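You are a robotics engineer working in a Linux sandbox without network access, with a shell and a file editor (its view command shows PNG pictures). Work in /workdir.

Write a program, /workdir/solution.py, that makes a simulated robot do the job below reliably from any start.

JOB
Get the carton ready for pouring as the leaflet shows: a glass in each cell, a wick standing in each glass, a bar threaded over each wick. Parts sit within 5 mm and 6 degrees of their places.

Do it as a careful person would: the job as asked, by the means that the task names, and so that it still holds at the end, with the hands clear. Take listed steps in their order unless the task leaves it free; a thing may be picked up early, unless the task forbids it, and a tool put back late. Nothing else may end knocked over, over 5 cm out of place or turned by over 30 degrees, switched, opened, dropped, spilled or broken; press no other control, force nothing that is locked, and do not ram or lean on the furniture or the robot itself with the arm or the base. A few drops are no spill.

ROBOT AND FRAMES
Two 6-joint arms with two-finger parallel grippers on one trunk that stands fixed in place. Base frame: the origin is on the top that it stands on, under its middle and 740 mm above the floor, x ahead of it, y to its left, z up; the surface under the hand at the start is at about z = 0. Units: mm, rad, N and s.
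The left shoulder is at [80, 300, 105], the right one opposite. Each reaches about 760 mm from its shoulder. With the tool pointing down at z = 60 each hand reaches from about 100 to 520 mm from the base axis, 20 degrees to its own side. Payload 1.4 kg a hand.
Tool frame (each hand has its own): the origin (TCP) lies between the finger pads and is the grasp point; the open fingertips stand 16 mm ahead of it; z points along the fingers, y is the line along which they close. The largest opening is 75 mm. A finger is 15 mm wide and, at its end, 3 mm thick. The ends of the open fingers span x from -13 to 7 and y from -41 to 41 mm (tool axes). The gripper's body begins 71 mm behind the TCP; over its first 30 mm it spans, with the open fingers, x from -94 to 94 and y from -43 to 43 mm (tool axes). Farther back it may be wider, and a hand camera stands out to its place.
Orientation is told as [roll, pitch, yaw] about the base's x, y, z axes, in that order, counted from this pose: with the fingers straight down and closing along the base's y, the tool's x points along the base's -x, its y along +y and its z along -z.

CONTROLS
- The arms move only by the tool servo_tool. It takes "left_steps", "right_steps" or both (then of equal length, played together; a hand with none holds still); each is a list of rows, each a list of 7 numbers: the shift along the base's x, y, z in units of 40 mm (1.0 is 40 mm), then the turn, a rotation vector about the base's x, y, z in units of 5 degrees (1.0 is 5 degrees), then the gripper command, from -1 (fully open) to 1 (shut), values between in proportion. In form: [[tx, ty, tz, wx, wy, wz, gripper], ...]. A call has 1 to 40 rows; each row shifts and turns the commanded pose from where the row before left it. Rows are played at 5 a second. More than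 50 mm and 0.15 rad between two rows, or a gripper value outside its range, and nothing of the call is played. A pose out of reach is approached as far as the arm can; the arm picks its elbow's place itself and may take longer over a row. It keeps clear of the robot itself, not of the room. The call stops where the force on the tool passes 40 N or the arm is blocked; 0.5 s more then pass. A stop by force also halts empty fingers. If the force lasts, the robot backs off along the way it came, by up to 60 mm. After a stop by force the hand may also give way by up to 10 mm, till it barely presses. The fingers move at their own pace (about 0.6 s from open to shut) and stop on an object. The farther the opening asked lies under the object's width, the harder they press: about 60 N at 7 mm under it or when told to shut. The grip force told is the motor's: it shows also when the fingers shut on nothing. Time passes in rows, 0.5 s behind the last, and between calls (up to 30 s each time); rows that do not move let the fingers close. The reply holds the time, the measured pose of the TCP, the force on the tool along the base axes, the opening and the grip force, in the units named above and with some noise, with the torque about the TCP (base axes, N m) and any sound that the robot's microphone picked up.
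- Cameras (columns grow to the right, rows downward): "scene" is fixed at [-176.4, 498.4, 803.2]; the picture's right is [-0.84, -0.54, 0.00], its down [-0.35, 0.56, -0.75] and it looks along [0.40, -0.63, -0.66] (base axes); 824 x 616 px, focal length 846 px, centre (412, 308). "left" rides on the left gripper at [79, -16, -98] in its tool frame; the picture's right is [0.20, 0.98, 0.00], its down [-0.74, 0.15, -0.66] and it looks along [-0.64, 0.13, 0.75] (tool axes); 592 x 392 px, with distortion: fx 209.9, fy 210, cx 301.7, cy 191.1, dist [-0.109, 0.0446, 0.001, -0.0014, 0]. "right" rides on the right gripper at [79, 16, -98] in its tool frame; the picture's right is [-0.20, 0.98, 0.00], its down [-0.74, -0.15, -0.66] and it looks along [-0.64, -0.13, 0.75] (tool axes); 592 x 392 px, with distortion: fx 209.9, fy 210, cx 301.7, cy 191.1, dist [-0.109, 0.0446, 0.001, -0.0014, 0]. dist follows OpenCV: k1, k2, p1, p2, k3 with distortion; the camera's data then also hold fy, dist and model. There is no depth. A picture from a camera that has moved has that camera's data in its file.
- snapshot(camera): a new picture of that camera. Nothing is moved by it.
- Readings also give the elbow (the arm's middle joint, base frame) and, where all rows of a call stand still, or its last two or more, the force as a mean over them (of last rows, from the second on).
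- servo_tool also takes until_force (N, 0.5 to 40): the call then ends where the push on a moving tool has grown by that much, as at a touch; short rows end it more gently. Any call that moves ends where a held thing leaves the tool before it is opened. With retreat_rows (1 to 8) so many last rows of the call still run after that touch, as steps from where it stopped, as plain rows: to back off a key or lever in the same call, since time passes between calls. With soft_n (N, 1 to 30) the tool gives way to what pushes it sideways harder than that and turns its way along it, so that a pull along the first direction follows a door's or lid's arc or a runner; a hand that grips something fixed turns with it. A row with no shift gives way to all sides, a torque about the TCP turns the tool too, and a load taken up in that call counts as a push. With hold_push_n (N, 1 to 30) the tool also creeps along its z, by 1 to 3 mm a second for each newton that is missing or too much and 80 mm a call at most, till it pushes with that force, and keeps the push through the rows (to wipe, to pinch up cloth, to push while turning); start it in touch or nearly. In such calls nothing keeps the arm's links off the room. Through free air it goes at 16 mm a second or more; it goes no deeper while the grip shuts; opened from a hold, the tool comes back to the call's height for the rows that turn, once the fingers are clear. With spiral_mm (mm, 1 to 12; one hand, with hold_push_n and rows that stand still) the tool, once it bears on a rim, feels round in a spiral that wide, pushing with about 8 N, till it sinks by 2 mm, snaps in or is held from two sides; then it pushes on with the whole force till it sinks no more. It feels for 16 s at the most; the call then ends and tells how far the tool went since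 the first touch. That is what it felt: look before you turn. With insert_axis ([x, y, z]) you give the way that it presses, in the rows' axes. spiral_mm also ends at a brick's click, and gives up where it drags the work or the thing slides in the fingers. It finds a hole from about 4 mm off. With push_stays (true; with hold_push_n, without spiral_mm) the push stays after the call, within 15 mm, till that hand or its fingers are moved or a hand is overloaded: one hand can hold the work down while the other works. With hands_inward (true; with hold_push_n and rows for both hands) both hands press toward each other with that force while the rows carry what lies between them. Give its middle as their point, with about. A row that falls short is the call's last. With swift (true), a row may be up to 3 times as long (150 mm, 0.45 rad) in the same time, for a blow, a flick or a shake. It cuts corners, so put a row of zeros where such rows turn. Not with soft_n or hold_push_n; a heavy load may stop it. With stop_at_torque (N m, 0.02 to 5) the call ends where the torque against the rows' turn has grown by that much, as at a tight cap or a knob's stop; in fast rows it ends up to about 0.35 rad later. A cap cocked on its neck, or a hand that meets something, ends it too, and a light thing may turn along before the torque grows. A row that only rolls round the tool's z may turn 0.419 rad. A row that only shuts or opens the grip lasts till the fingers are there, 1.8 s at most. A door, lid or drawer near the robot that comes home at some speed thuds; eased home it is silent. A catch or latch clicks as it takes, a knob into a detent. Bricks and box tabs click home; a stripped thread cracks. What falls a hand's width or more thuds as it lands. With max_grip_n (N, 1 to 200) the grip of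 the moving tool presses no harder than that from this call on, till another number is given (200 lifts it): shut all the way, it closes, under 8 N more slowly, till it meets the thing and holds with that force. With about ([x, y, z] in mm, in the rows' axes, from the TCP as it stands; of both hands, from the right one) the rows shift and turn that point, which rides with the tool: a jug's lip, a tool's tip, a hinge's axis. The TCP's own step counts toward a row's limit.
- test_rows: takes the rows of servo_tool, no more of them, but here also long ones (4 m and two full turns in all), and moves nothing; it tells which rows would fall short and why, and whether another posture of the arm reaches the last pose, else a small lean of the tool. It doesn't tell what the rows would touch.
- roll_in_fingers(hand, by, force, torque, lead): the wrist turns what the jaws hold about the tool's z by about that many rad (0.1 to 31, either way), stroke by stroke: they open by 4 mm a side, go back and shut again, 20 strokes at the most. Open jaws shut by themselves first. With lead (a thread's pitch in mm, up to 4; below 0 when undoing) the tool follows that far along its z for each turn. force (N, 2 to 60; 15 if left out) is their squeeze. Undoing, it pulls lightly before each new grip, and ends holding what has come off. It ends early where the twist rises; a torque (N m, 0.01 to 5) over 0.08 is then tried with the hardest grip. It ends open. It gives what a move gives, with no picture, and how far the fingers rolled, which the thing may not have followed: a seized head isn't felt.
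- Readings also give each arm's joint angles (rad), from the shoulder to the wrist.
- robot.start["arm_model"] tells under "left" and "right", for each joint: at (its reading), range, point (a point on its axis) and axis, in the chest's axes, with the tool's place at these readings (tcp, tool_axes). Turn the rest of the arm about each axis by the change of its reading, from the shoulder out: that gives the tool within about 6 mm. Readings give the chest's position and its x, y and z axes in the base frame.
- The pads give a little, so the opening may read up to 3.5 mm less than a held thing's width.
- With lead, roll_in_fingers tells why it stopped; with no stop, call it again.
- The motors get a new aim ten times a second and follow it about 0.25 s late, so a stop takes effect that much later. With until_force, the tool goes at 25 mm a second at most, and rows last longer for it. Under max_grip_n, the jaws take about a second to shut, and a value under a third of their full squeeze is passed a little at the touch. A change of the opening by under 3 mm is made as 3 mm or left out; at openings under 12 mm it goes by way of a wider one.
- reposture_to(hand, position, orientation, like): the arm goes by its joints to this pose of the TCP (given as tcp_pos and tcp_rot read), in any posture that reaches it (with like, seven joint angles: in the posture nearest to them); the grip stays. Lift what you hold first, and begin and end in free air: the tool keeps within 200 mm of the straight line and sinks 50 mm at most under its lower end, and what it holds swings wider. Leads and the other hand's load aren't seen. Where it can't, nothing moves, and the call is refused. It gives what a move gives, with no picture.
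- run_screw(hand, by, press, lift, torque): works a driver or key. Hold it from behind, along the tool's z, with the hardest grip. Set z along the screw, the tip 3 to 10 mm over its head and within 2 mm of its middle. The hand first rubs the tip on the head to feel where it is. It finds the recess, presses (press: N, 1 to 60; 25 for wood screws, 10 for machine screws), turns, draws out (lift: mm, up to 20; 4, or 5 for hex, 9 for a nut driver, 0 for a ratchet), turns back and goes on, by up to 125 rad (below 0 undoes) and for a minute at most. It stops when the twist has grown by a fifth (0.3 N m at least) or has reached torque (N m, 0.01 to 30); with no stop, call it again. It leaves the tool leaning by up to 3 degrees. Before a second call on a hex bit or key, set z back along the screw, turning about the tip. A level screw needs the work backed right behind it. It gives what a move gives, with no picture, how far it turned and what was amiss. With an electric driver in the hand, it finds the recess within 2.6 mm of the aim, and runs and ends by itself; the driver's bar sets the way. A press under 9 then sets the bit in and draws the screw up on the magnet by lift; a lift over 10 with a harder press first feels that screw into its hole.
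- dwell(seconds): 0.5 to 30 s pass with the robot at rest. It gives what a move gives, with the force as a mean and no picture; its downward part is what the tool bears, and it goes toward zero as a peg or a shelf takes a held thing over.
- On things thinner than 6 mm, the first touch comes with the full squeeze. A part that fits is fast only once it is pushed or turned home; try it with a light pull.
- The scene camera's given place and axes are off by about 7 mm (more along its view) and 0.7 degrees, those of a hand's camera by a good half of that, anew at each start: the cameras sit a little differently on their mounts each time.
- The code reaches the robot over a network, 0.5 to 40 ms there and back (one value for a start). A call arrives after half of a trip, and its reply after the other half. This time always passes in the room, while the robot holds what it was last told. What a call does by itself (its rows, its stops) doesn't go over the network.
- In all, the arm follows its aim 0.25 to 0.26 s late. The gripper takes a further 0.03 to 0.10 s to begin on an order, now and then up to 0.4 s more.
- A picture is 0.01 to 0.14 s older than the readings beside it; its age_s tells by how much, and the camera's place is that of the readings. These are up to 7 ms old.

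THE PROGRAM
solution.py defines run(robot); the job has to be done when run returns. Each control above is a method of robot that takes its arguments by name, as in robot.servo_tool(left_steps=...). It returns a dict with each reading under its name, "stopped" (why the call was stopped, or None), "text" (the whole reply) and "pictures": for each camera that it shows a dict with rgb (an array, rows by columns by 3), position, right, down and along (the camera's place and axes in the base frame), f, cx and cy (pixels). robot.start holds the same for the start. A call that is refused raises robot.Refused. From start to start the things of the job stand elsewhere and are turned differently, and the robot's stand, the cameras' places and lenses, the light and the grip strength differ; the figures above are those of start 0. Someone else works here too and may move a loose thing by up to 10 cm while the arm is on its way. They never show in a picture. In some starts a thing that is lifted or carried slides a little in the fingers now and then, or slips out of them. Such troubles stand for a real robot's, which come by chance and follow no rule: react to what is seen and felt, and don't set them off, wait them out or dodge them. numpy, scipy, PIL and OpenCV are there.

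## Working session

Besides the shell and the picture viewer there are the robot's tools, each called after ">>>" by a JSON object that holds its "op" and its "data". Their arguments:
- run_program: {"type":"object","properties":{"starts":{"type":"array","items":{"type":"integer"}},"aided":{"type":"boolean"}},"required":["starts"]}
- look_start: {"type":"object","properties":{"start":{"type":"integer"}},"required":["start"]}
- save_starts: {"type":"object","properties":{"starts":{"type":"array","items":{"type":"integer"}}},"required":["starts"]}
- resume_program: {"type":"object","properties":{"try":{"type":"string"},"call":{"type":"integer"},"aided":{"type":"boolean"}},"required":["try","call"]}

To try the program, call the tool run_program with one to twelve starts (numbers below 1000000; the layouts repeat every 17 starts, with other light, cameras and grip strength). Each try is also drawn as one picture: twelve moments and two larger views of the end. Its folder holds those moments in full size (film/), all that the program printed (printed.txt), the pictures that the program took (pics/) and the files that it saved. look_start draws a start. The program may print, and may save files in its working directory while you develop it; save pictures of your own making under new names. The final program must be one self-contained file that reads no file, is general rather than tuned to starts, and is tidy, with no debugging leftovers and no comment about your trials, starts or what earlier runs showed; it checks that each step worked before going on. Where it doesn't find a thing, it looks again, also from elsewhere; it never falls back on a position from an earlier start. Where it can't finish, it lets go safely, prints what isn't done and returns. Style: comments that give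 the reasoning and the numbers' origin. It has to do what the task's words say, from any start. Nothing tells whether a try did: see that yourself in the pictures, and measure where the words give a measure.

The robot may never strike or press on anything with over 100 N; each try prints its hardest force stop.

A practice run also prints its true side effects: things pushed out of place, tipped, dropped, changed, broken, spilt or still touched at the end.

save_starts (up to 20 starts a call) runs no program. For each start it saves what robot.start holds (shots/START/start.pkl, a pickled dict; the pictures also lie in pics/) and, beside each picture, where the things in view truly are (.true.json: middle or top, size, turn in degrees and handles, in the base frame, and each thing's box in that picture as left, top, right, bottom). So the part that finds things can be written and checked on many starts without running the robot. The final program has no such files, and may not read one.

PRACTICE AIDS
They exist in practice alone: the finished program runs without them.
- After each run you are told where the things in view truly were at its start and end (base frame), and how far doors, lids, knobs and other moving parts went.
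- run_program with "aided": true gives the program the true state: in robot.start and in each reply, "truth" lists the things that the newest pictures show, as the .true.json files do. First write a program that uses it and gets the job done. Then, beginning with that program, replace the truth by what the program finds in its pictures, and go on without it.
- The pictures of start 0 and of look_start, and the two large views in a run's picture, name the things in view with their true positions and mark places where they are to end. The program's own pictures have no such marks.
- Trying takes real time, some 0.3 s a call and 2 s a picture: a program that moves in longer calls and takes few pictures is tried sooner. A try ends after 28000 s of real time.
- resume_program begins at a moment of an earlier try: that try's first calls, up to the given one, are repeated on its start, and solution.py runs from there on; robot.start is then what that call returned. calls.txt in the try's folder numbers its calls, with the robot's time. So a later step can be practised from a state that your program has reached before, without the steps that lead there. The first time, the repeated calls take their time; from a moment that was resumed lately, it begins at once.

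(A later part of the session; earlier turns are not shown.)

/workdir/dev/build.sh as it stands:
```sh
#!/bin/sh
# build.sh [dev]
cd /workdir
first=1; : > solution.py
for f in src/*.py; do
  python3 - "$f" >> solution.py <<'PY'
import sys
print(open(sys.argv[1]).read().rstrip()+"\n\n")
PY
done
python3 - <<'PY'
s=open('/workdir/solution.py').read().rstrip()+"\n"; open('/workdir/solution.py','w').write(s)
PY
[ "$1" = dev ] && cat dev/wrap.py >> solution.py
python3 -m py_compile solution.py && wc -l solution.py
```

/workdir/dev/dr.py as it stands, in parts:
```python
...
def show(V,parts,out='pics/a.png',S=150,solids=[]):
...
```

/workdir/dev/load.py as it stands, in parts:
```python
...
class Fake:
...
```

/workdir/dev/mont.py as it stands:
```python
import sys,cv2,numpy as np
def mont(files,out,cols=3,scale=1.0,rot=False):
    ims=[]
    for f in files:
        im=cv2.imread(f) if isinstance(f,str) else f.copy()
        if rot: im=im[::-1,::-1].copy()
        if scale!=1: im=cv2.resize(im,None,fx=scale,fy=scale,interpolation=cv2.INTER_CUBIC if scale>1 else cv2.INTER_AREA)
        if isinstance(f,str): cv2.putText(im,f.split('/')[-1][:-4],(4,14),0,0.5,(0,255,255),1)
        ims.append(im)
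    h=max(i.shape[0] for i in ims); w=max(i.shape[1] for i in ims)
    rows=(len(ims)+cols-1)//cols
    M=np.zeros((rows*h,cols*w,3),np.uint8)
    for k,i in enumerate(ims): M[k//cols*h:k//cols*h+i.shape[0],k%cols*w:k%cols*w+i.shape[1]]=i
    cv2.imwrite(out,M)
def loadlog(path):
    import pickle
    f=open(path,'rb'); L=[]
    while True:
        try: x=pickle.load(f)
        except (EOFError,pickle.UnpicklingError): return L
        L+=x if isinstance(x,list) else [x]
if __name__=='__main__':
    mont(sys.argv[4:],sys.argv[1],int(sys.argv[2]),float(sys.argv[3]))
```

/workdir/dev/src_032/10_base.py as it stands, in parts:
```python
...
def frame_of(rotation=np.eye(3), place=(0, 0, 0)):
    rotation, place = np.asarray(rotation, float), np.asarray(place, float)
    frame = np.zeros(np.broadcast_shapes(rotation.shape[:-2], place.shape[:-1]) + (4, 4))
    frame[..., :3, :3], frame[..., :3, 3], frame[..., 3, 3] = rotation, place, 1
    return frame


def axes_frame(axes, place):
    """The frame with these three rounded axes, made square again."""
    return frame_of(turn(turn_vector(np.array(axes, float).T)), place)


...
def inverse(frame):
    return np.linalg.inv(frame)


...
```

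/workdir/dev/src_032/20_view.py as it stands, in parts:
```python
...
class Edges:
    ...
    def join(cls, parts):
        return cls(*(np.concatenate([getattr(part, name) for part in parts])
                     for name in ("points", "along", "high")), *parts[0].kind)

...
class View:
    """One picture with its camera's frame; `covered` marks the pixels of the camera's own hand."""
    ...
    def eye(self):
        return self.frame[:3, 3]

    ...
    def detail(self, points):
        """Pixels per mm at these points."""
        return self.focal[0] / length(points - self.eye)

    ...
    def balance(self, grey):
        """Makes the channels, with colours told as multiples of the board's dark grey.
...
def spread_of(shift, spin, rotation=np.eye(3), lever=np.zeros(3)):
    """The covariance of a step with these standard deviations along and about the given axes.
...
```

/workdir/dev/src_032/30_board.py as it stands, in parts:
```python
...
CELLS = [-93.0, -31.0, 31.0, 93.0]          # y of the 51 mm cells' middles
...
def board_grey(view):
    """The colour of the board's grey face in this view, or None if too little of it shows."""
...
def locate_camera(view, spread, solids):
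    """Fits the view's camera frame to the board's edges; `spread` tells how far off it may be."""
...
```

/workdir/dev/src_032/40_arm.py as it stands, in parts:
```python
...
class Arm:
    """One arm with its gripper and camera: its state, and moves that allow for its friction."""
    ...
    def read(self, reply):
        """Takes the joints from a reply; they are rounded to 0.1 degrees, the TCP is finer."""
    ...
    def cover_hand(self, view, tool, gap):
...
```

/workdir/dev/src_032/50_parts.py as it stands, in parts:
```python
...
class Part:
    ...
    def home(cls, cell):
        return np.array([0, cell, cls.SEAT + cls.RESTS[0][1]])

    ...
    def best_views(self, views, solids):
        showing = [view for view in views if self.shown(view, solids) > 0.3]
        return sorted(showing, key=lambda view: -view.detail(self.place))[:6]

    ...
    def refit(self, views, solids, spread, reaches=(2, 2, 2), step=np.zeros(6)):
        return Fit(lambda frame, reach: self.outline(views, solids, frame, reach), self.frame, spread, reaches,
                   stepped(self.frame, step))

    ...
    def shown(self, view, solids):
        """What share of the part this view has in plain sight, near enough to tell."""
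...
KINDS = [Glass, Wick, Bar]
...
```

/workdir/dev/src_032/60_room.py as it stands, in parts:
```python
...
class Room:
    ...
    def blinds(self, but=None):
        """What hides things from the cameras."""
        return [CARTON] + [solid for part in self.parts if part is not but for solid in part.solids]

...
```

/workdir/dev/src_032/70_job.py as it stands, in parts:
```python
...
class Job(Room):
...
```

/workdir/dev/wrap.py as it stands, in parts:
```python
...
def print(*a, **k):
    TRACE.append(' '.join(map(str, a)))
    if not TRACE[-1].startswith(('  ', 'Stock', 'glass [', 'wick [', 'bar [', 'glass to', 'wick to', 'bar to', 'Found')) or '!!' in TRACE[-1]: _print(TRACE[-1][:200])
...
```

View /tmp/m5014.png

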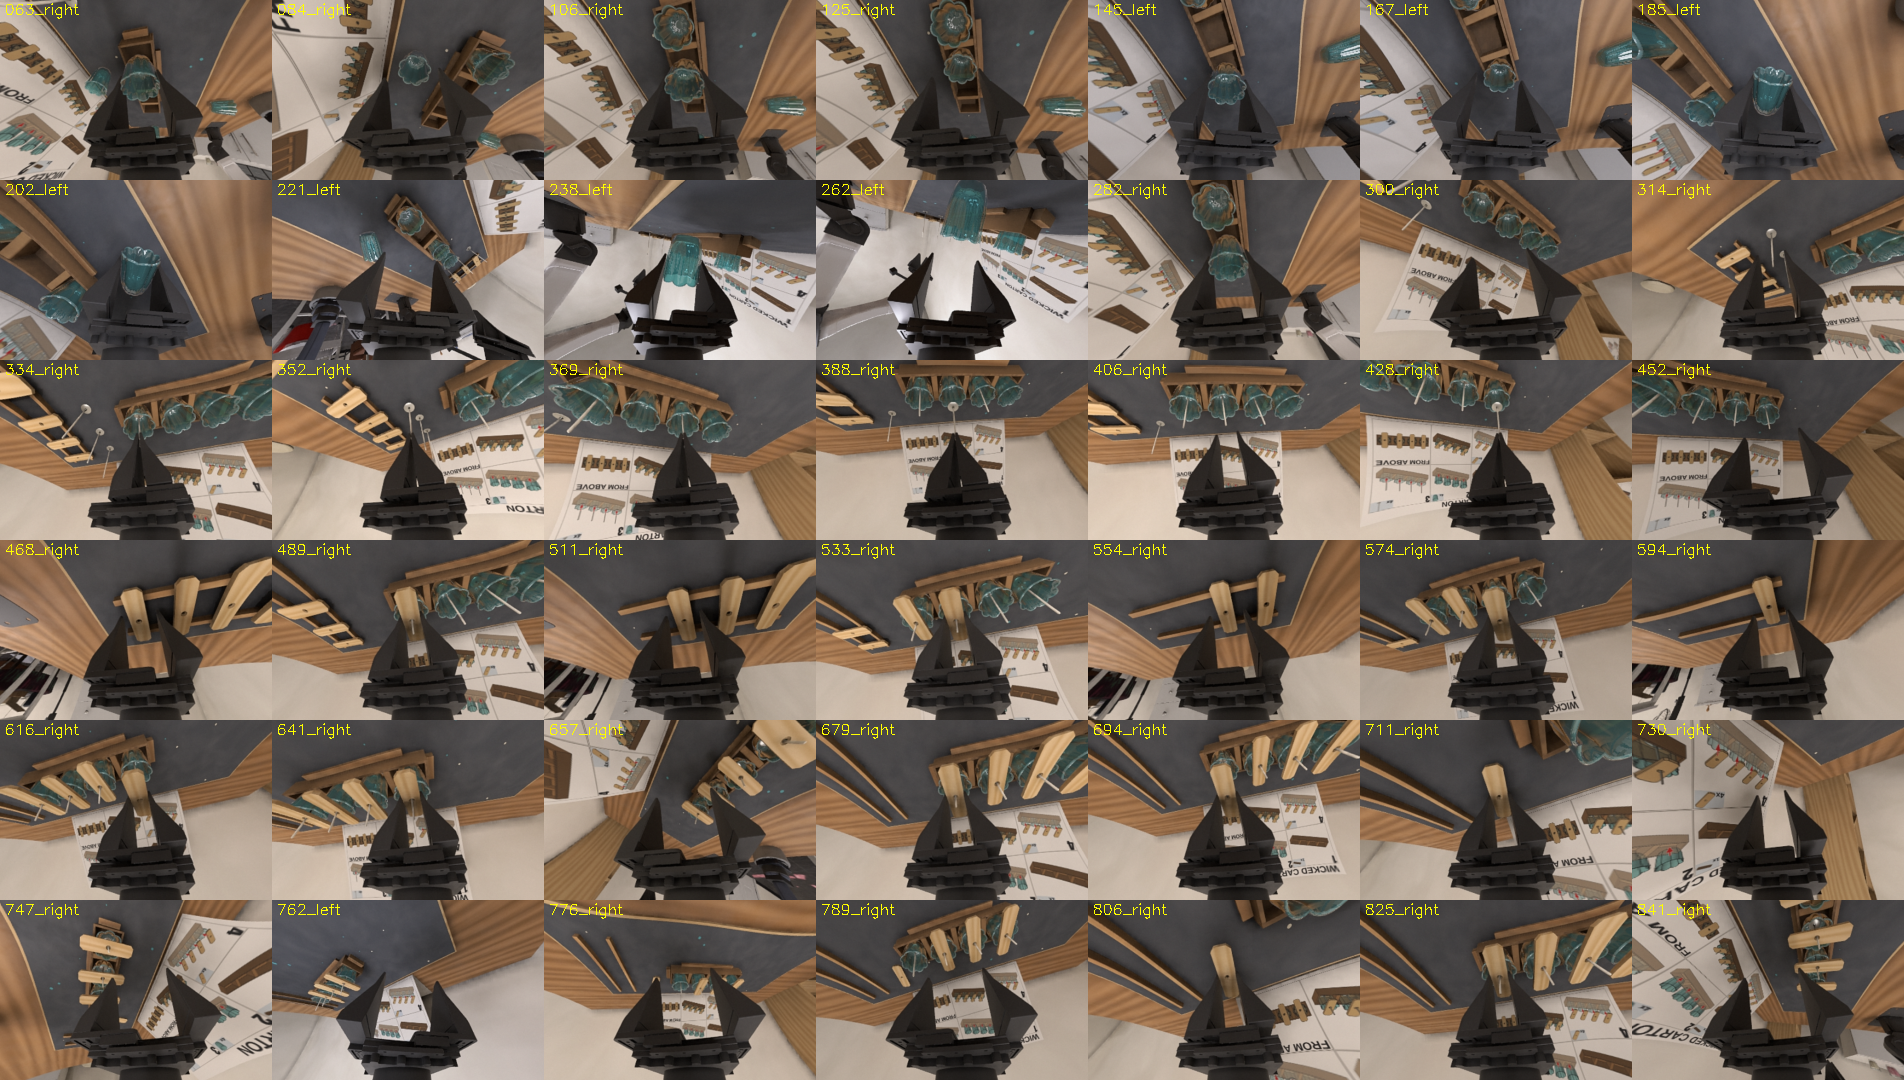

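```bash
cd /workdir && export OMP_NUM_THREADS=1 && ls runs/034_start5014/pics/ | grep png | awk -F_ '$1>=641 && $1<=750' | tr '\n' ' '; f=$(ls runs/034_start5014/pics/*_right.png | awk -F'[/_]' '($5>=644 && $5<=665) || ($5>=718 && $5<=740)') && python3 dev/mont.py /tmp/m5014.png 3 1 $f; cat dev/wrap.py; cat dev/rp.py
```

```text
641_right.png 642_scene.png 644_right.png 645_scene.png 648_right.png 651_right.png 653_right.png 655_right.png 657_right.png 658_scene.png 661_right.png 664_right.png 669_right.png 672_right.png 673_scene.png 677_right.png 678_scene.png 679_right.png 680_scene.png 682_right.png 683_scene.png 684_right.png 685_scene.png 687_right.png 688_scene.png 689_right.png 690_scene.png 692_right.png 693_scene.png 694_right.png 695_scene.png 696_right.png 697_scene.png 699_right.png 700_scene.png 701_right.png 702_scene.png 704_right.png 705_scene.png 706_right.png 707_scene.png 711_right.png 712_scene.png 714_right.png 715_scene.png 720_right.png 722_right.png 724_right.png 726_right.png 727_scene.png 730_right.png 732_right.png 735_right.png 741_right.png 743_right.png 745_right.png 747_right.png 748_scene.png 

# ---- development wrapper ----
import pickle, time, traceback
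np.set_printoptions(precision=1, suppress=True, linewidth=200)
_run = run
TRACE = []
_print = print
def print(*a, **k):
    TRACE.append(' '.join(map(str, a)))
    if not TRACE[-1].startswith(('  ', 'Stock', 'glass [', 'wick [', 'bar [', 'glass to', 'wick to', 'bar to', 'Found')) or '!!' in TRACE[-1]: _print(TRACE[-1][:200])
class Logged:
    def __init__(s, robot):
        s.r = robot; s.start = robot.start; s.Refused = robot.Refused; s.log = [('start', {}, robot.start)]
        s.truth = robot.start.get('truth'); s.clock = 0
        s.file = 'Replay' not in type(robot).__name__ and open('log.pkl', 'wb')
        if s.file: pickle.dump(s.log[0], s.file)
    def __getattr__(s, name):
        def call(**k):
            r = getattr(s.r, name)(**k)
            keep = dict(r)
            if r.get('pictures'):
                keep['pictures'] = {c: dict(p, rgb=None, png=cv2.imencode('.png', np.asarray(p['rgb']))[1]) for c, p in r['pictures'].items()}
            if s.file: pickle.dump((name, k, keep), s.file); s.file.flush()
            s.log.append((name, k, dict(keep, pictures=None))); s.clock = r.get('clock', s.clock)
            if name == 'snapshot': s.truth = (r.get('truth') or []) + (s.truth or [] if k['camera'] == 'scene' else [])
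            if r.get('stopped'): print('  !! call', len(s.log) - 1, 'stopped:', r['stopped'])
            if 'sound' in r and r['sound']: print('  !! call', len(s.log) - 1, 'sound', r['sound'])
            return r
        return call
NAMES = {'glass': 'petal glass', 'wick': 'long wick', 'bar': 'centring bar'}
_fit = Part.track
VERBOSE = True
def fit_logged(self, view, *a, **k):
    before = self.frame.copy(); self.moved = False
    ok = _fit(self, view, *a, **k)
    if VERBOSE:
        T = [t for t in ROBOT.truth or [] if t['name'] == NAMES[str(self)]]
        C = [t for t in (ROBOT.truth or []) + (ROBOT.start.get('truth') or []) if t['name'] == 'pouring carton']
        txt = ''
        if T and C:
            P = np.array([t['centre'] for t in T]) - np.array(C[0]['centre']) * [1, 1, 0]; i = np.argmin(length(P - self.place))
            txt = 'err %s true tilt %d yaw %d' % (self.place - P[i], T[i]['tilt'], T[i]['yaw'])
        TRACE.append('    #%d %s %s at %s moved %s tilt %.0f yaw %.0f %s' % (len(ROBOT.log) - 1, self, ('MOVED' if self.moved else 'ok') if ok else 'LOST', self.place, self.place - before[:3, 3], np.degrees(tilt_of(self.frame)), np.degrees(heading_of(self.frame)), txt))
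    return ok
Part.track = fit_logged
_settle = Arm.settle
def settle_logged(self, goal, limits, point=np.zeros(3)):
    n = len(ROBOT.log); m0 = self.miss(goal, (1, 1, .01), point)[0]
    _settle(self, goal, limits, point)
    m, w = self.miss(goal, limits, point)
    TRACE.append('      settle %s calls %d from %s to %s worst %.1f' % (limits, len(ROBOT.log) - n, m0, self.miss(goal, (1, 1, .01), point)[0], w))
Arm.settle = settle_logged
_work = Job.work
def work_logged(self):
    try: _work(self)
    except Exception: TRACE.append(traceback.format_exc()); _print(TRACE[-1][-600:]); raise
Job.work = work_logged
def run(robot):
    global ROBOT
    ROBOT = Logged(robot); t = time.process_time()
    try: _run(ROBOT)
    except Exception: TRACE.append(traceback.format_exc()); _print(TRACE[-1][-600:])
    finally:
        print('calls', len(ROBOT.log), 'pictures', sum(l[0] == 'snapshot' for l in ROBOT.log), 'clock', ROBOT.clock, 'cpu %.0f' % (time.process_time() - t), 'MB', __import__('resource').getrusage(0).ru_maxrss // 1024)
        if 'Replay' not in type(robot).__name__:
            open('trace.txt', 'w').write('\n'.join(TRACE) + '\n')
_seek = Room.seek
SEEKS = []
def seek_logged(self, views, low, high, dropped=False):
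    if self.parts and len(self.parts) < 12 and len(SEEKS) < 12:
        C = [t for l in ROBOT.log for t in l[2].get('truth') or [] if t['name'] == 'pouring carton']
        T = [t for l in ROBOT.log[-24:] for t in l[2].get('truth') or []]
        SEEKS.append(dict(n=len(ROBOT.log), low=low, high=high, dropped=dropped, leaflet=(self.leaflet.frame, self.leaflet.size), origin=C and np.array(C[0]['centre']) * [1, 1, 0], truth=T,
            parts=[(type(p).__name__, p.frame.copy()) for p in self.parts], errors=[(a.linkage.errors.copy(), a.joints.copy()) for a in self.arms],
            views=[dict(png=cv2.imencode('.png', v.rgb)[1], focal=v.focal, centre=v.centre, distortion=v.distortion, frame=v.frame, covered=cv2.imencode('.png', v.covered)[1], grey=v.grey) for v in views]))
        if ROBOT.file:
            with open('seeks.pkl', 'ab') as f: pickle.dump([SEEKS[-1]], f)
            SEEKS[-1] = None
    n = len(self.parts); _seek(self, views, low, high, dropped)
    if len(self.parts) > n: print("Found", [(str(part), part.place.round(1).tolist(), round(float(tilt_of(part.frame)), 2), round(float(part.merit), 2)) for part in self.parts[n:]])
_pick, _land, _stock = Job.pick, Job.land, Room.take_stock
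def pick_logged(self, arm, part, grip, lift):
    print(part, part.place.round(1), arm.side, "fault", round(part.fault, 2), "makeshift" * part.makeshift); _pick(self, arm, part, grip, lift)
def land_logged(self, arm, goal, foot):
    print(arm.held, "to", goal[:3, 3].round(1)); _land(self, arm, goal, foot)
def stock_logged(self, *a):
    _stock(self, *a); print("Stock:", [(str(p), p.place.round(1).tolist(), round(float(np.degrees(p.askew)), 1)) for p in self.parts if p.cell is not None])
Job.pick, Job.land, Room.take_stock = pick_logged, land_logged, stock_logged
Room.seek = seek_logged
# replay(run,N): replays with the run's own code up to call N; gives G, job
import sys,pickle,os,glob,cv2,numpy as np
sys.path.insert(0,'/workdir/dev'); from mont import mont,loadlog
class End(BaseException): pass
def replay(run,N,hook=None,L=None):
    d='/workdir/runs/'+run
    G={'__name__':'sol'}; exec(compile(open(d+'/solution.py').read(),'sol','exec'),G)
    L=L or loadlog(d+'/log.pkl')
    class Replay:
        class Refused(Exception): pass
        def __init__(s): s.start=L[0][2]; s.i=0
        def __getattr__(s,name):
            def call(**k):
                s.i+=1
                if s.i>N: raise End
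                n,kk,r=L[s.i]; assert n==name,(s.i,n,name)
                if r.get('pictures'): r=dict(r,pictures={c:dict(p,rgb=cv2.imdecode(p['png'],1)) for c,p in r['pictures'].items()})
                return r
            return call
    R=Replay(); J=[]; oi=G['Job'].__init__
    def init(self,robot): J.append(self); oi(self,robot)
    G['Job'].__init__=init; G['_print']=lambda *a,**k:None
    if hook: hook(G,R,J)
    try: G['run'](R)
    except End: pass
    return G,J[0],L
```

View /tmp/m5014.png

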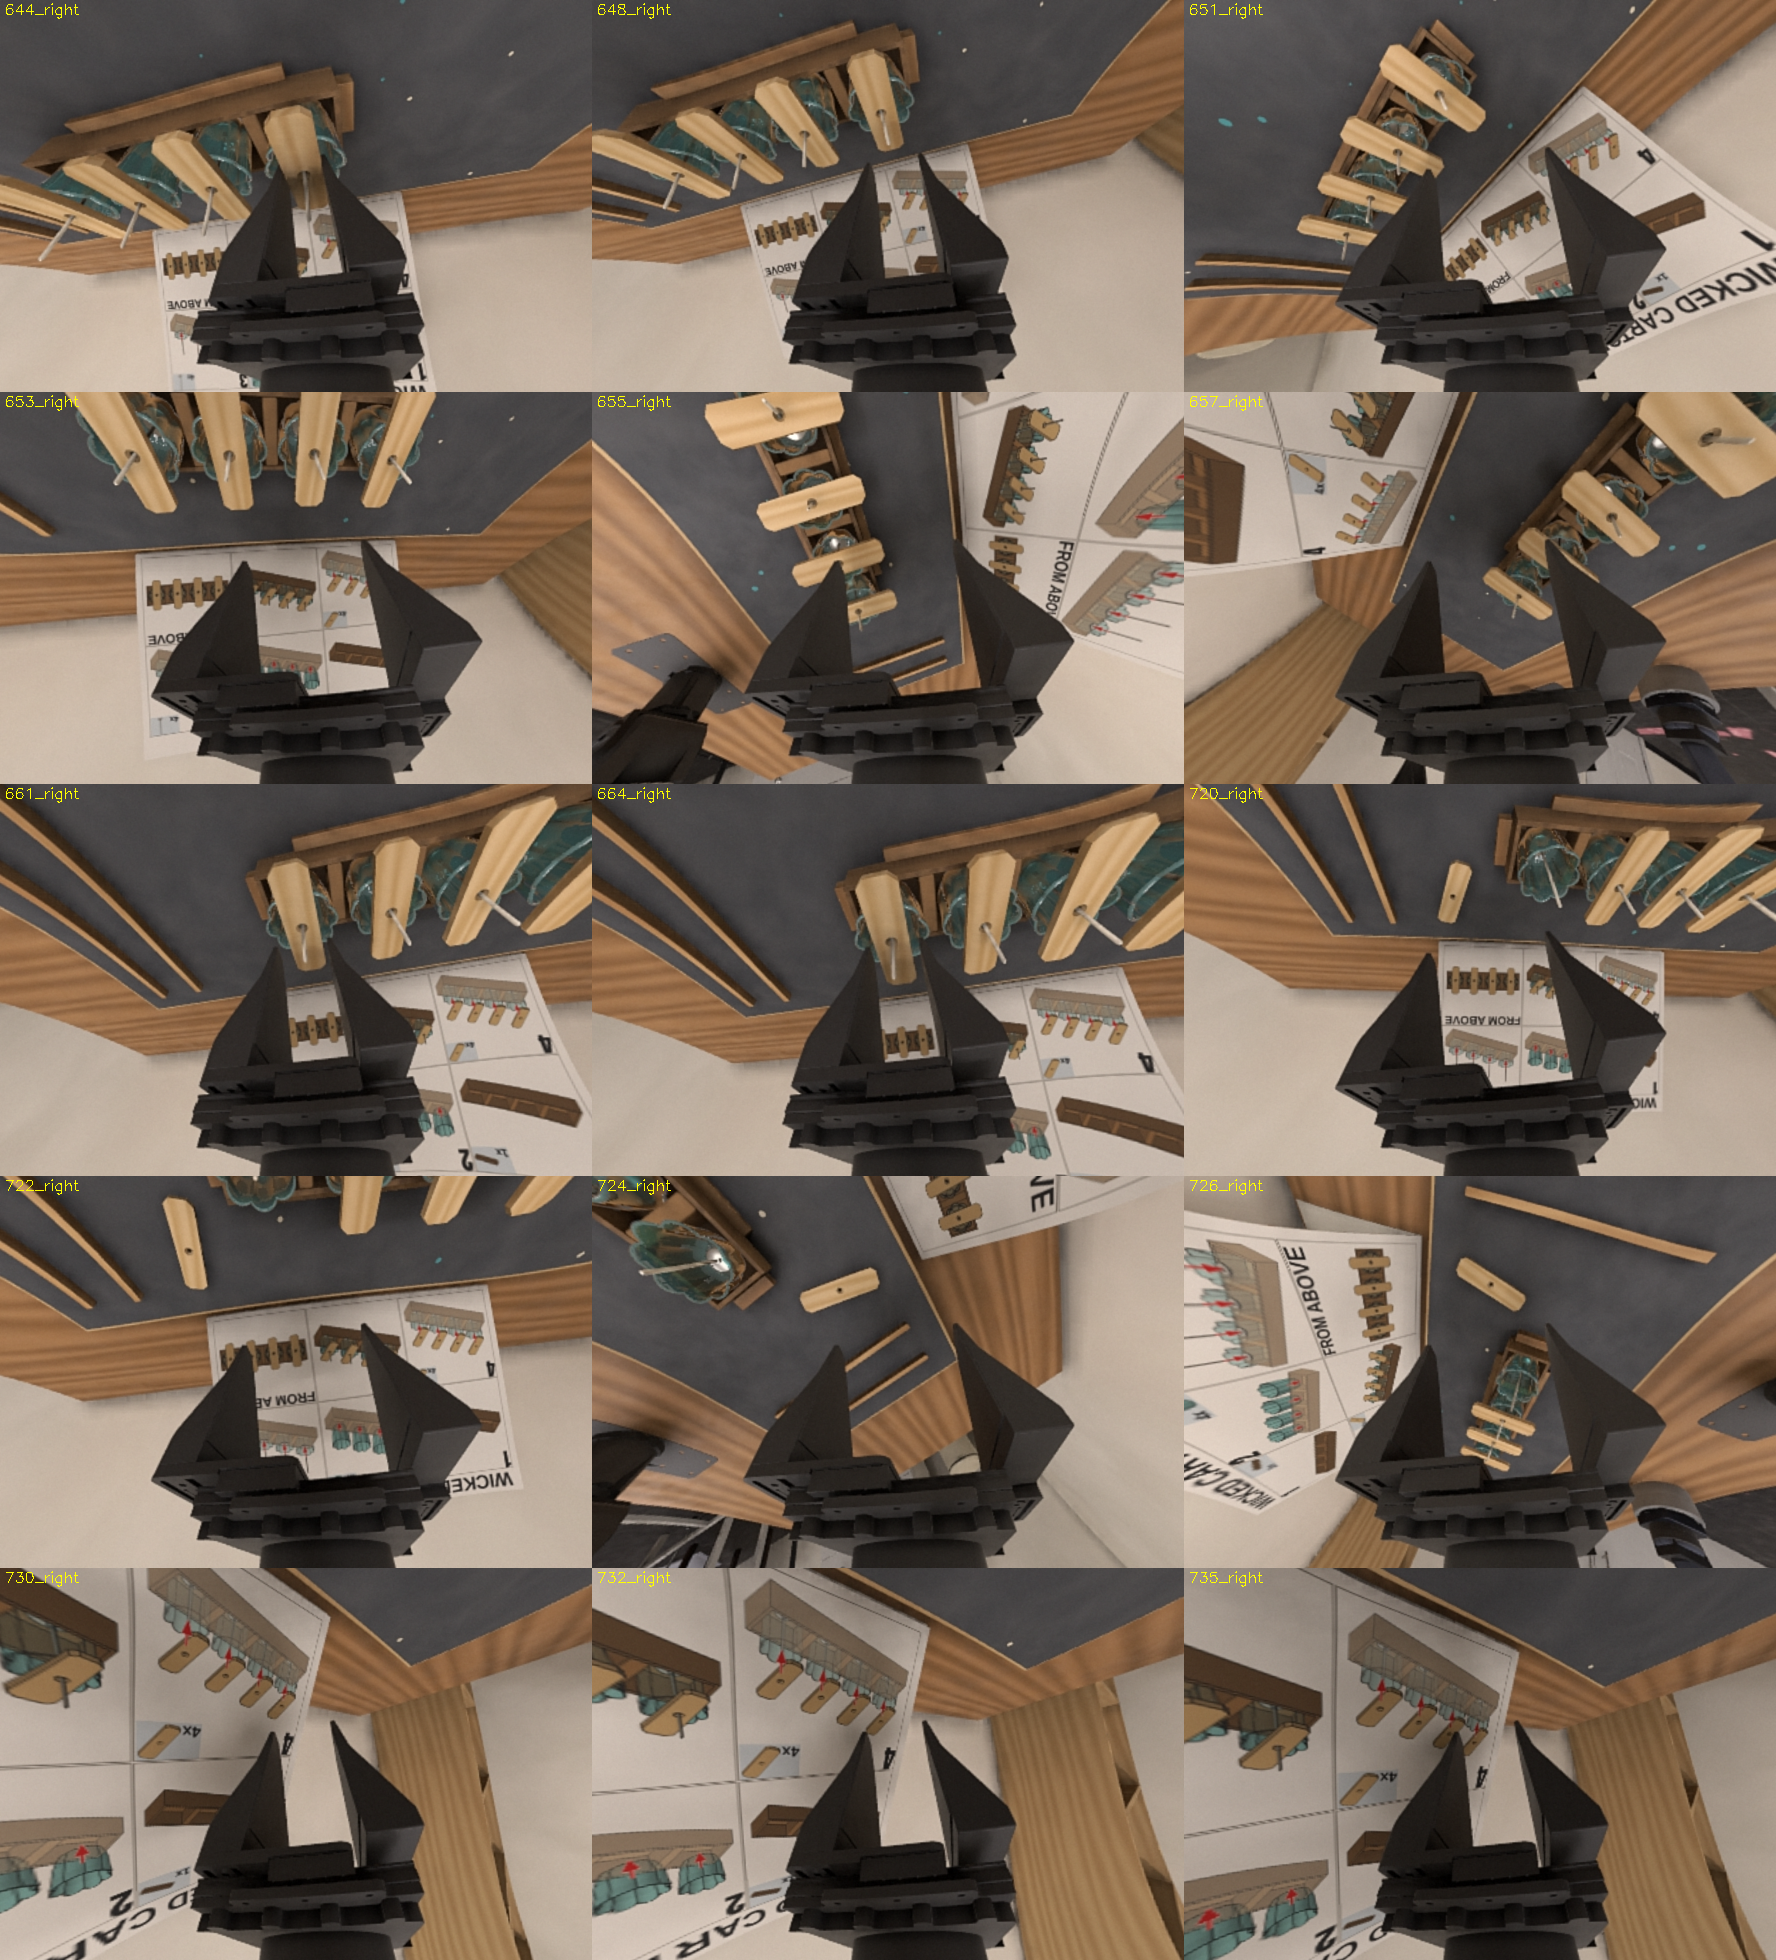

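```bash
cd /workdir && cat runs/034_start5014/pics/651_right.json; echo; cat runs/034_start5014/pics/658_scene.json; echo; cat dev/load.py; cat dev/bench3.sh; cat dev/dr.py; ls runs | tail -60 | tr '\n' ' '; du -sh runs; df -h /workdir | tail -1
```

```text
{"position": [314.2, 0.9, 257.1], "right": [0.6747, 0.6688, 0.3123], "down": [0.3748, -0.6748, 0.6358], "along": [0.636, -0.3119, -0.7058], "f": 209.9, "cx": 301.7, "cy": 191.1, "fy": 210.0, "dist": [-0.109, 0.0446, 0.001, -0.0014, 0], "model": "radial", "age_s": 0.043}
{"position": [-423.6, 860.5, 1397.4], "right": [-0.7726, -0.6349, 0.0], "down": [-0.4597, 0.5595, -0.6896], "along": [0.4378, -0.5328, -0.7242], "f": 846.2, "cx": 412.0, "cy": 308.0, "age_s": 0.11}
import sys,pickle,time,json,glob,os
sys.path.insert(0,'/workdir/dev')
for f in sorted(glob.glob('/workdir/src/*.py')):
    exec(compile(open(f).read(),f,'exec'))
np.set_printoptions(precision=1,suppress=True,linewidth=200)
from mont import mont,loadlog
class Fake:
    def __init__(s,start): s.start=start; s.next=None
    def snapshot(s,camera): return s.next
def cached(run):
    D,things,o=pickle.load(open('/workdir/runs/'+run+'/views.pkl','rb')); V=[]
    for d in D:
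        if d['grey'] is None: continue
        v=View(d['pic'],d['frame']); v.covered=d['covered']; v.side=d['side']; v.tool=d['tool']; v.grey=d['grey']; v.balance(v.grey); V.append(v)
    return V,things,o
RUNS=('003_start0','003_start2','003_start9','003_start11')
export OMP_NUM_THREADS=1; cd /workdir
python3 dev/dr3.py 0 $2 > /tmp/a.txt 2>&1 & python3 dev/dr3.py 1 $2 > /tmp/b.txt 2>&1; wait; cat /tmp/a.txt /tmp/b.txt | sort > /tmp/dr3_$1.txt
awk '{c[$3" "$4]++} END{for(k in c) print k,c[k]}' /tmp/dr3_$1.txt | sort | tr '\n' ';'; echo; grep -v " ok " /tmp/dr3_$1.txt | cut -c1-150
exec(open('/workdir/dev/load.py').read())
NAMES = {'Glass': 'petal glass', 'Wick': 'long wick', 'Bar': 'centring bar'}
def seeks(run):
    for s in loadlog('/workdir/runs/'+run+'/seeks.pkl'):
        s['run']=run; yield s
def unpack(s):
    V=[]
    for d in s['views']:
        v=View(dict(rgb=cv2.imdecode(d['png'],1),f=d['focal'][0],fy=d['focal'][1],cx=d['centre'][0],cy=d['centre'][1],dist=d['distortion']),d['frame']); v.covered=cv2.imdecode(d['covered'],0); v.balance(d['grey']); V.append(v)
    room=Job.__new__(Job); room.parts=[globals()[k](f) for k,f in s['parts']]; room.leaflet=Solid(*s['leaflet']); room.unseen=[]
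    missing={}
    for t in s['truth']:
        for k,nm in NAMES.items():
            if t['name']==nm:
                p=np.array(t['centre'])-s['origin']
                if min([length(q.place-p) for q in room.parts if type(q).__name__==k]+[99])>8: missing[k]=(p,t['tilt'],t['yaw'])
    return V,room,missing
if __name__=='__main__':
    for run in sys.argv[1:]:
        for s in seeks(run):
            V,room,missing=unpack(s); print('==',run,s['n'],len(V),'views',s['dropped'],missing); t=time.time()
            room.seek(V,s['low'],s['high'],s['dropped']); print('   %.0f s'%(time.time()-t))
def show(V,parts,out='pics/a.png',S=150,solids=[]):
    IM=[]
    for p in parts:
        vs=sorted([v for v in V if v.shows(v.project(p.place))],key=lambda v:-v.detail(p.place))[:5]
        for v in vs:
            size=int(np.clip(S*v.detail(p.place),60,330)); sc=300/size; px=np.round(v.project(p.place))
            im=cv2.resize(cv2.getRectSubPix(v.rgb[...,::-1].copy(),(size+1,size+1),tuple(map(float,px))),None,fx=sc,fy=sc,interpolation=cv2.INTER_CUBIC)[:300,:300].copy()
            for e in p.edges(carried(inverse(p.frame),v.eye[None])[0]):
                pts,sl,found,w,soft=v.measure(e.placed(p.frame),2,solids)
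                for q,f,k in zip(v.project(pts),found,w):
                    q=(q-px+size/2+.5)*sc-.5; cv2.circle(im,(int(round(q[0])),int(round(q[1]))),1,(0,255,0) if abs(f)<1 and k>.2 else (0,0,255),-1)
            IM.append(im)
        IM+=[np.zeros((300,300,3),np.uint8)]*(5-len(vs))
    mont(IM,out,5)
018_start51 018_start53 018_start56 018_start57 018_start58 018_start60 019_start61 019_start63 019_start66 019_start68 019_start69 019_start70 020_start63 020_start68 020_start69 020_start70 020_start73 021_start63 021_start79 021_start81 021_start84 025_start1005 025_start1012 025_start20021 025_start20034 025_start300044 025_start300047 026_start0 027_start0 028_start20025 028_start300044 028_start300048 029_start300044 030_start3005 030_start3008 030_start3009 030_start3010 030_start3012 031_start3009 031_start3012 031_start3014 031_start3018 031_start3023 032_start5000 032_start5001 032_start5002 032_start5003 032_start5004 032_start5005 033_start5006 033_start5007 033_start5008 033_start5009 033_start5010 033_start5011 034_start5012 034_start5013 034_start5014 034_start5015 034_start5016 23G	runs
/dev/vda        252G   25G   57G  30% /
```

```bash
cd /workdir && cp solution.py dev/final_032.py && dev/build.sh dev
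```

```text
2254 solution.py
```

>>> {"op": "run_program", "data": {"starts": [5014,5006], "aided": true}}

```text
start 5014: the program ran to its end; ended at 903 s after 639 calls; force stops 0; side effects: none; picture: runs/035_start5014/film.png
truly, at the start (base frame, mm): petal glass middle [133.0, 18.0, 21.0], turned -90.0 degrees; long wick middle [275.0, -315.0, 59.0], turned -90.0 degrees; centring bar middle [275.0, -415.0, 28.0], turned -90.0 degrees; petal glass middle [284.0, 40.0, 43.0], turned -130.0 degrees; long wick middle [335.0, -315.0, 59.0], turned -90.0 degrees; centring bar middle [335.0, -415.0, 28.0], turned -90.0 degrees; petal glass middle [373.0, 229.0, 43.0], turned 62.0 degrees; long wick middle [395.0, -315.0, 59.0], turned -90.0 degrees; centring bar middle [395.0, -415.0, 28.0], turned -90.0 degrees; petal glass middle [471.0, -168.0, 43.0], turned -106.0 degrees; long wick middle [455.0, -315.0, 59.0], turned -90.0 degrees; centring bar middle [455.0, -415.0, 28.0], turned -90.0 degrees; pouring carton middle [365.0, -120.0, 30.0], turned -90.0 degrees; dark grey work board middle [365.0, -120.0, 14.0], turned -90.0 degrees; wicking leaflet middle [635.0, -120.0, 133.0], turned -90.0 degrees
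truly, at the end (base frame, mm): petal glass middle [365.0, -88.0, 46.0], turned 90.0 degrees; long wick middle [364.0, -212.0, 69.0], turned -71.0 degrees; centring bar middle [364.0, -212.0, 79.0], turned 0.0 degrees; petal glass middle [365.0, -213.0, 46.0], turned -91.0 degrees; long wick middle [365.0, -89.0, 69.0], turned -58.0 degrees; centring bar middle [365.0, -150.0, 79.0], turned 0.0 degrees; petal glass middle [365.0, -26.0, 46.0], turned -135.0 degrees; long wick middle [365.0, -151.0, 69.0], turned -60.0 degrees; centring bar middle [365.0, -89.0, 79.0], turned -1.0 degrees; petal glass middle [365.0, -150.0, 46.0], turned -135.0 degrees; long wick middle [365.0, -26.0, 69.0], turned -50.0 degrees; centring bar middle [365.0, -26.0, 79.0], turned 0.0 degrees; pouring carton middle [365.0, -120.0, 30.0], turned -90.0 degrees; dark grey work board middle [365.0, -120.0, 14.0], turned -90.0 degrees; wicking leaflet middle [635.0, -120.0, 133.0], turned -90.0 degrees
The carton is ready.
calls 640 pictures 310 clock 903.0 cpu 161 MB 464

start 5006: the program ran to its end; ended at 858 s after 577 calls; force stops 0; side effects: none; picture: runs/035_start5006/film.png
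truly, at the start (base frame, mm): petal glass middle [173.0, 37.0, 43.0], turned 74.0 degrees; long wick middle [225.0, -415.0, 59.0], turned -90.0 degrees; centring bar middle [225.0, -515.0, 28.0], turned -90.0 degrees; petal glass middle [229.0, -46.0, 43.0], turned 9.0 degrees; long wick middle [285.0, -415.0, 59.0], turned -90.0 degrees; centring bar middle [285.0, -515.0, 28.0], turned -90.0 degrees; petal glass middle [384.0, 144.0, 43.0], turned -75.0 degrees; long wick middle [345.0, -415.0, 59.0], turned -90.0 degrees; centring bar middle [345.0, -515.0, 28.0], turned -90.0 degrees; petal glass middle [396.0, -243.0, 43.0], turned 126.0 degrees; long wick middle [405.0, -415.0, 59.0], turned -90.0 degrees; centring bar middle [405.0, -515.0, 28.0], turned -90.0 degrees; pouring carton middle [315.0, -220.0, 30.0], turned -90.0 degrees; dark grey work board middle [315.0, -220.0, 14.0], turned -90.0 degrees
truly, at the end (base frame, mm): petal glass middle [315.0, -314.0, 46.0], turned 0.0 degrees; long wick middle [314.0, -251.0, 69.0], turned -64.0 degrees; centring bar middle [315.0, -128.0, 79.0], turned 0.0 degrees; petal glass middle [316.0, -188.0, 46.0], turned -44.0 degrees; long wick middle [314.0, -313.0, 69.0], turned -65.0 degrees; centring bar middle [316.0, -189.0, 79.0], turned 0.0 degrees; petal glass middle [314.0, -251.0, 46.0], turned -47.0 degrees; long wick middle [315.0, -189.0, 69.0], turned -51.0 degrees; centring bar middle [314.0, -314.0, 79.0], turned 0.0 degrees; petal glass middle [315.0, -127.0, 46.0], turned -135.0 degrees; long wick middle [315.0, -127.0, 69.0], turned -37.0 degrees; centring bar middle [315.0, -251.0, 79.0], turned -1.0 degrees; pouring carton middle [315.0, -220.0, 30.0], turned -90.0 degrees; dark grey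 work board middle [315.0, -220.0, 14.0], turned -90.0 degrees; wicking leaflet middle [589.0, -233.0, 133.0], turned -89.0 degrees
  !! call 358 stopped: stopped in row 9 (right hand): the held thing left the tool; the commanded pose is now the measured one
A step failed: the right arm stopped in row 9 (right hand): the held thing left the tool; the commanded pose is now the measured one
The carton is ready.
calls 578 pictures 288 clock 857.9 cpu 191 MB 461
```

```bash
cd /workdir && export OMP_NUM_THREADS=1 && cat > dev/fc.py <<'EOF'
# views of a run rebuilt from its saved pictures
exec(open('/workdir/dev/load.py').read())
START0=pickle.load(open('/workdir/shots/0/start.pkl','rb'))
ARMS={s:Arm(Fake(START0),s) for s in ('left','right')}
def picture(run,name):
    p=json.load(open(f'/workdir/runs/{run}/pics/{name}.json')); p['rgb']=cv2.imread(f'/workdir/runs/{run}/pics/{name}.png')[...,::-1].copy(); return p
def rebuilt(run,name,origin,solids,gap=75,margin=None):
    p=picture(run,name); side=name.split('_')[1]
    given=axes_frame([p[n] for n in ('right','down','along')],np.array(p['position'])-origin)
    v=View(p,given); v.name=name
    best=None
    for k in range(4):
        v.frame=given if best is None else best[1]
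        if side!='scene':
            arm=ARMS[side]; arm.cover_hand(v,v.frame@inverse(arm.linkage.mount),gap)
        g=board_grey(v); v.balance((70,70,70) if g is None else g)
        fit=locate_camera(v,spread_of(12,0.05 if side!='scene' else 0.015) if best is None or best[0]<0.6 else spread_of(1,0.005),solids)
        if best is None or fit.share>=best[0]-0.02: best=(fit.share,fit.frame)
        if k and best[0]>0.65: break
    v.frame=best[1]; v.share=best[0]
    return v
def full_carton():
    return [k(frame_of(place=k.home(c))) for c in CELLS for k in KINDS]
EOF
cat > /tmp/t1.py <<'EOF'
exec(open('/workdir/dev/fc.py').read())
run='034_start5014'; o=np.array([365,-120,0.])
room=Job.__new__(Job); room.parts=full_carton(); room.unseen=[]
V=[rebuilt(run,n,o,room.blinds()) for n in ('651_right','653_right','655_right','657_right','658_scene')]
print([(v.name,round(v.share,2),v.eye.round()) for v in V])
pickle.dump([(v.name,v.frame) for v in V],open('/tmp/v5014.pkl','wb'))
for p in room.parts:
    b=room.blinds(p)
    near=[v for v in p.best_views(V,b) if v.detail(p.place)>0.65]
    if isinstance(p,Wick):
        f=p.refit(near,b,spread_of(1,0.02)) if near else None
        print(p,p.place,[(v.name,round(p.shown(v,b),2)) for v in V],[v.name for v in near],f and (round(f.share,2),f.count,f.size,round(f.merit,2)))
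        for v in near:
            f=p.refit([v],b,spread_of(1,0.02)); print('     ',v.name,round(f.share,2),f.count,f.size)
exec(open('/workdir/dev/dr.py').read().split("def show")[1].join(["def show",""]))
W=[p for p in room.parts if isinstance(p,Wick)]
IM=[]
for p in W:
    show(V,[p],'/tmp/s.png',130,room.blinds(p)); IM.append(cv2.imread('/tmp/s.png'))
mont(IM,'/tmp/s.png',1)
EOF
python3 /tmp/t1.py
```

```text
[('651_right', np.float64(0.88), array([-48., 121., 257.])), ('653_right', np.float64(0.55), array([-74., -48., 248.])), ('655_right', np.float64(0.39), array([ 40.,  69., 274.])), ('657_right', np.float64(0.86), array([ 76., -59., 258.])), ('658_scene', np.float64(0.74), array([-791.,  985., 1398.]))]
wick [  0. -93.  69.] [('651_right', np.float64(0.58)), ('653_right', np.float64(0.42)), ('655_right', np.float64(0.0)), ('657_right', np.float64(0.42)), ('658_scene', np.float64(0.5))] ['653_right', '657_right', '651_right'] (np.float64(0.34), np.int64(18), 53, np.float64(0.32))
      653_right 0.06 1 18
      657_right 0.17 3 18
      651_right 0.41 7 17
wick [  0. -31.  69.] [('651_right', np.float64(0.58)), ('653_right', np.float64(0.42)), ('655_right', np.float64(0.0)), ('657_right', np.float64(0.42)), ('658_scene', np.float64(0.5))] ['653_right', '657_right', '651_right'] (np.float64(0.52), np.int64(31), 60, np.float64(0.44))
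      653_right 0.0 0 18
      657_right 0.39 7 18
      651_right 0.83 20 24
wick [ 0. 31. 69.] [('651_right', np.float64(0.5)), ('653_right', np.float64(0.42)), ('655_right', np.float64(0.42)), ('657_right', np.float64(0.0)), ('658_scene', np.float64(0.5))] ['653_right', '655_right', '651_right'] (np.float64(0.26), np.int64(15), 57, np.float64(0.27))
      653_right 0.21 4 19
      655_right 0.33 6 18
      651_right 0.89 17 19
wick [ 0. 93. 69.] [('651_right', np.float64(0.42)), ('653_right', np.float64(0.58)), ('655_right', np.float64(0.42)), ('657_right', np.float64(0.58)), ('658_scene', np.float64(0.58))] ['651_right', '655_right', '653_right', '657_right'] (np.float64(0.37), np.int64(30), 82, np.float64(0.35))
      651_right 1.0 18 18
      655_right 0.0 0 18
      653_right 0.0 0 22
      657_right 0.57 12 21
```

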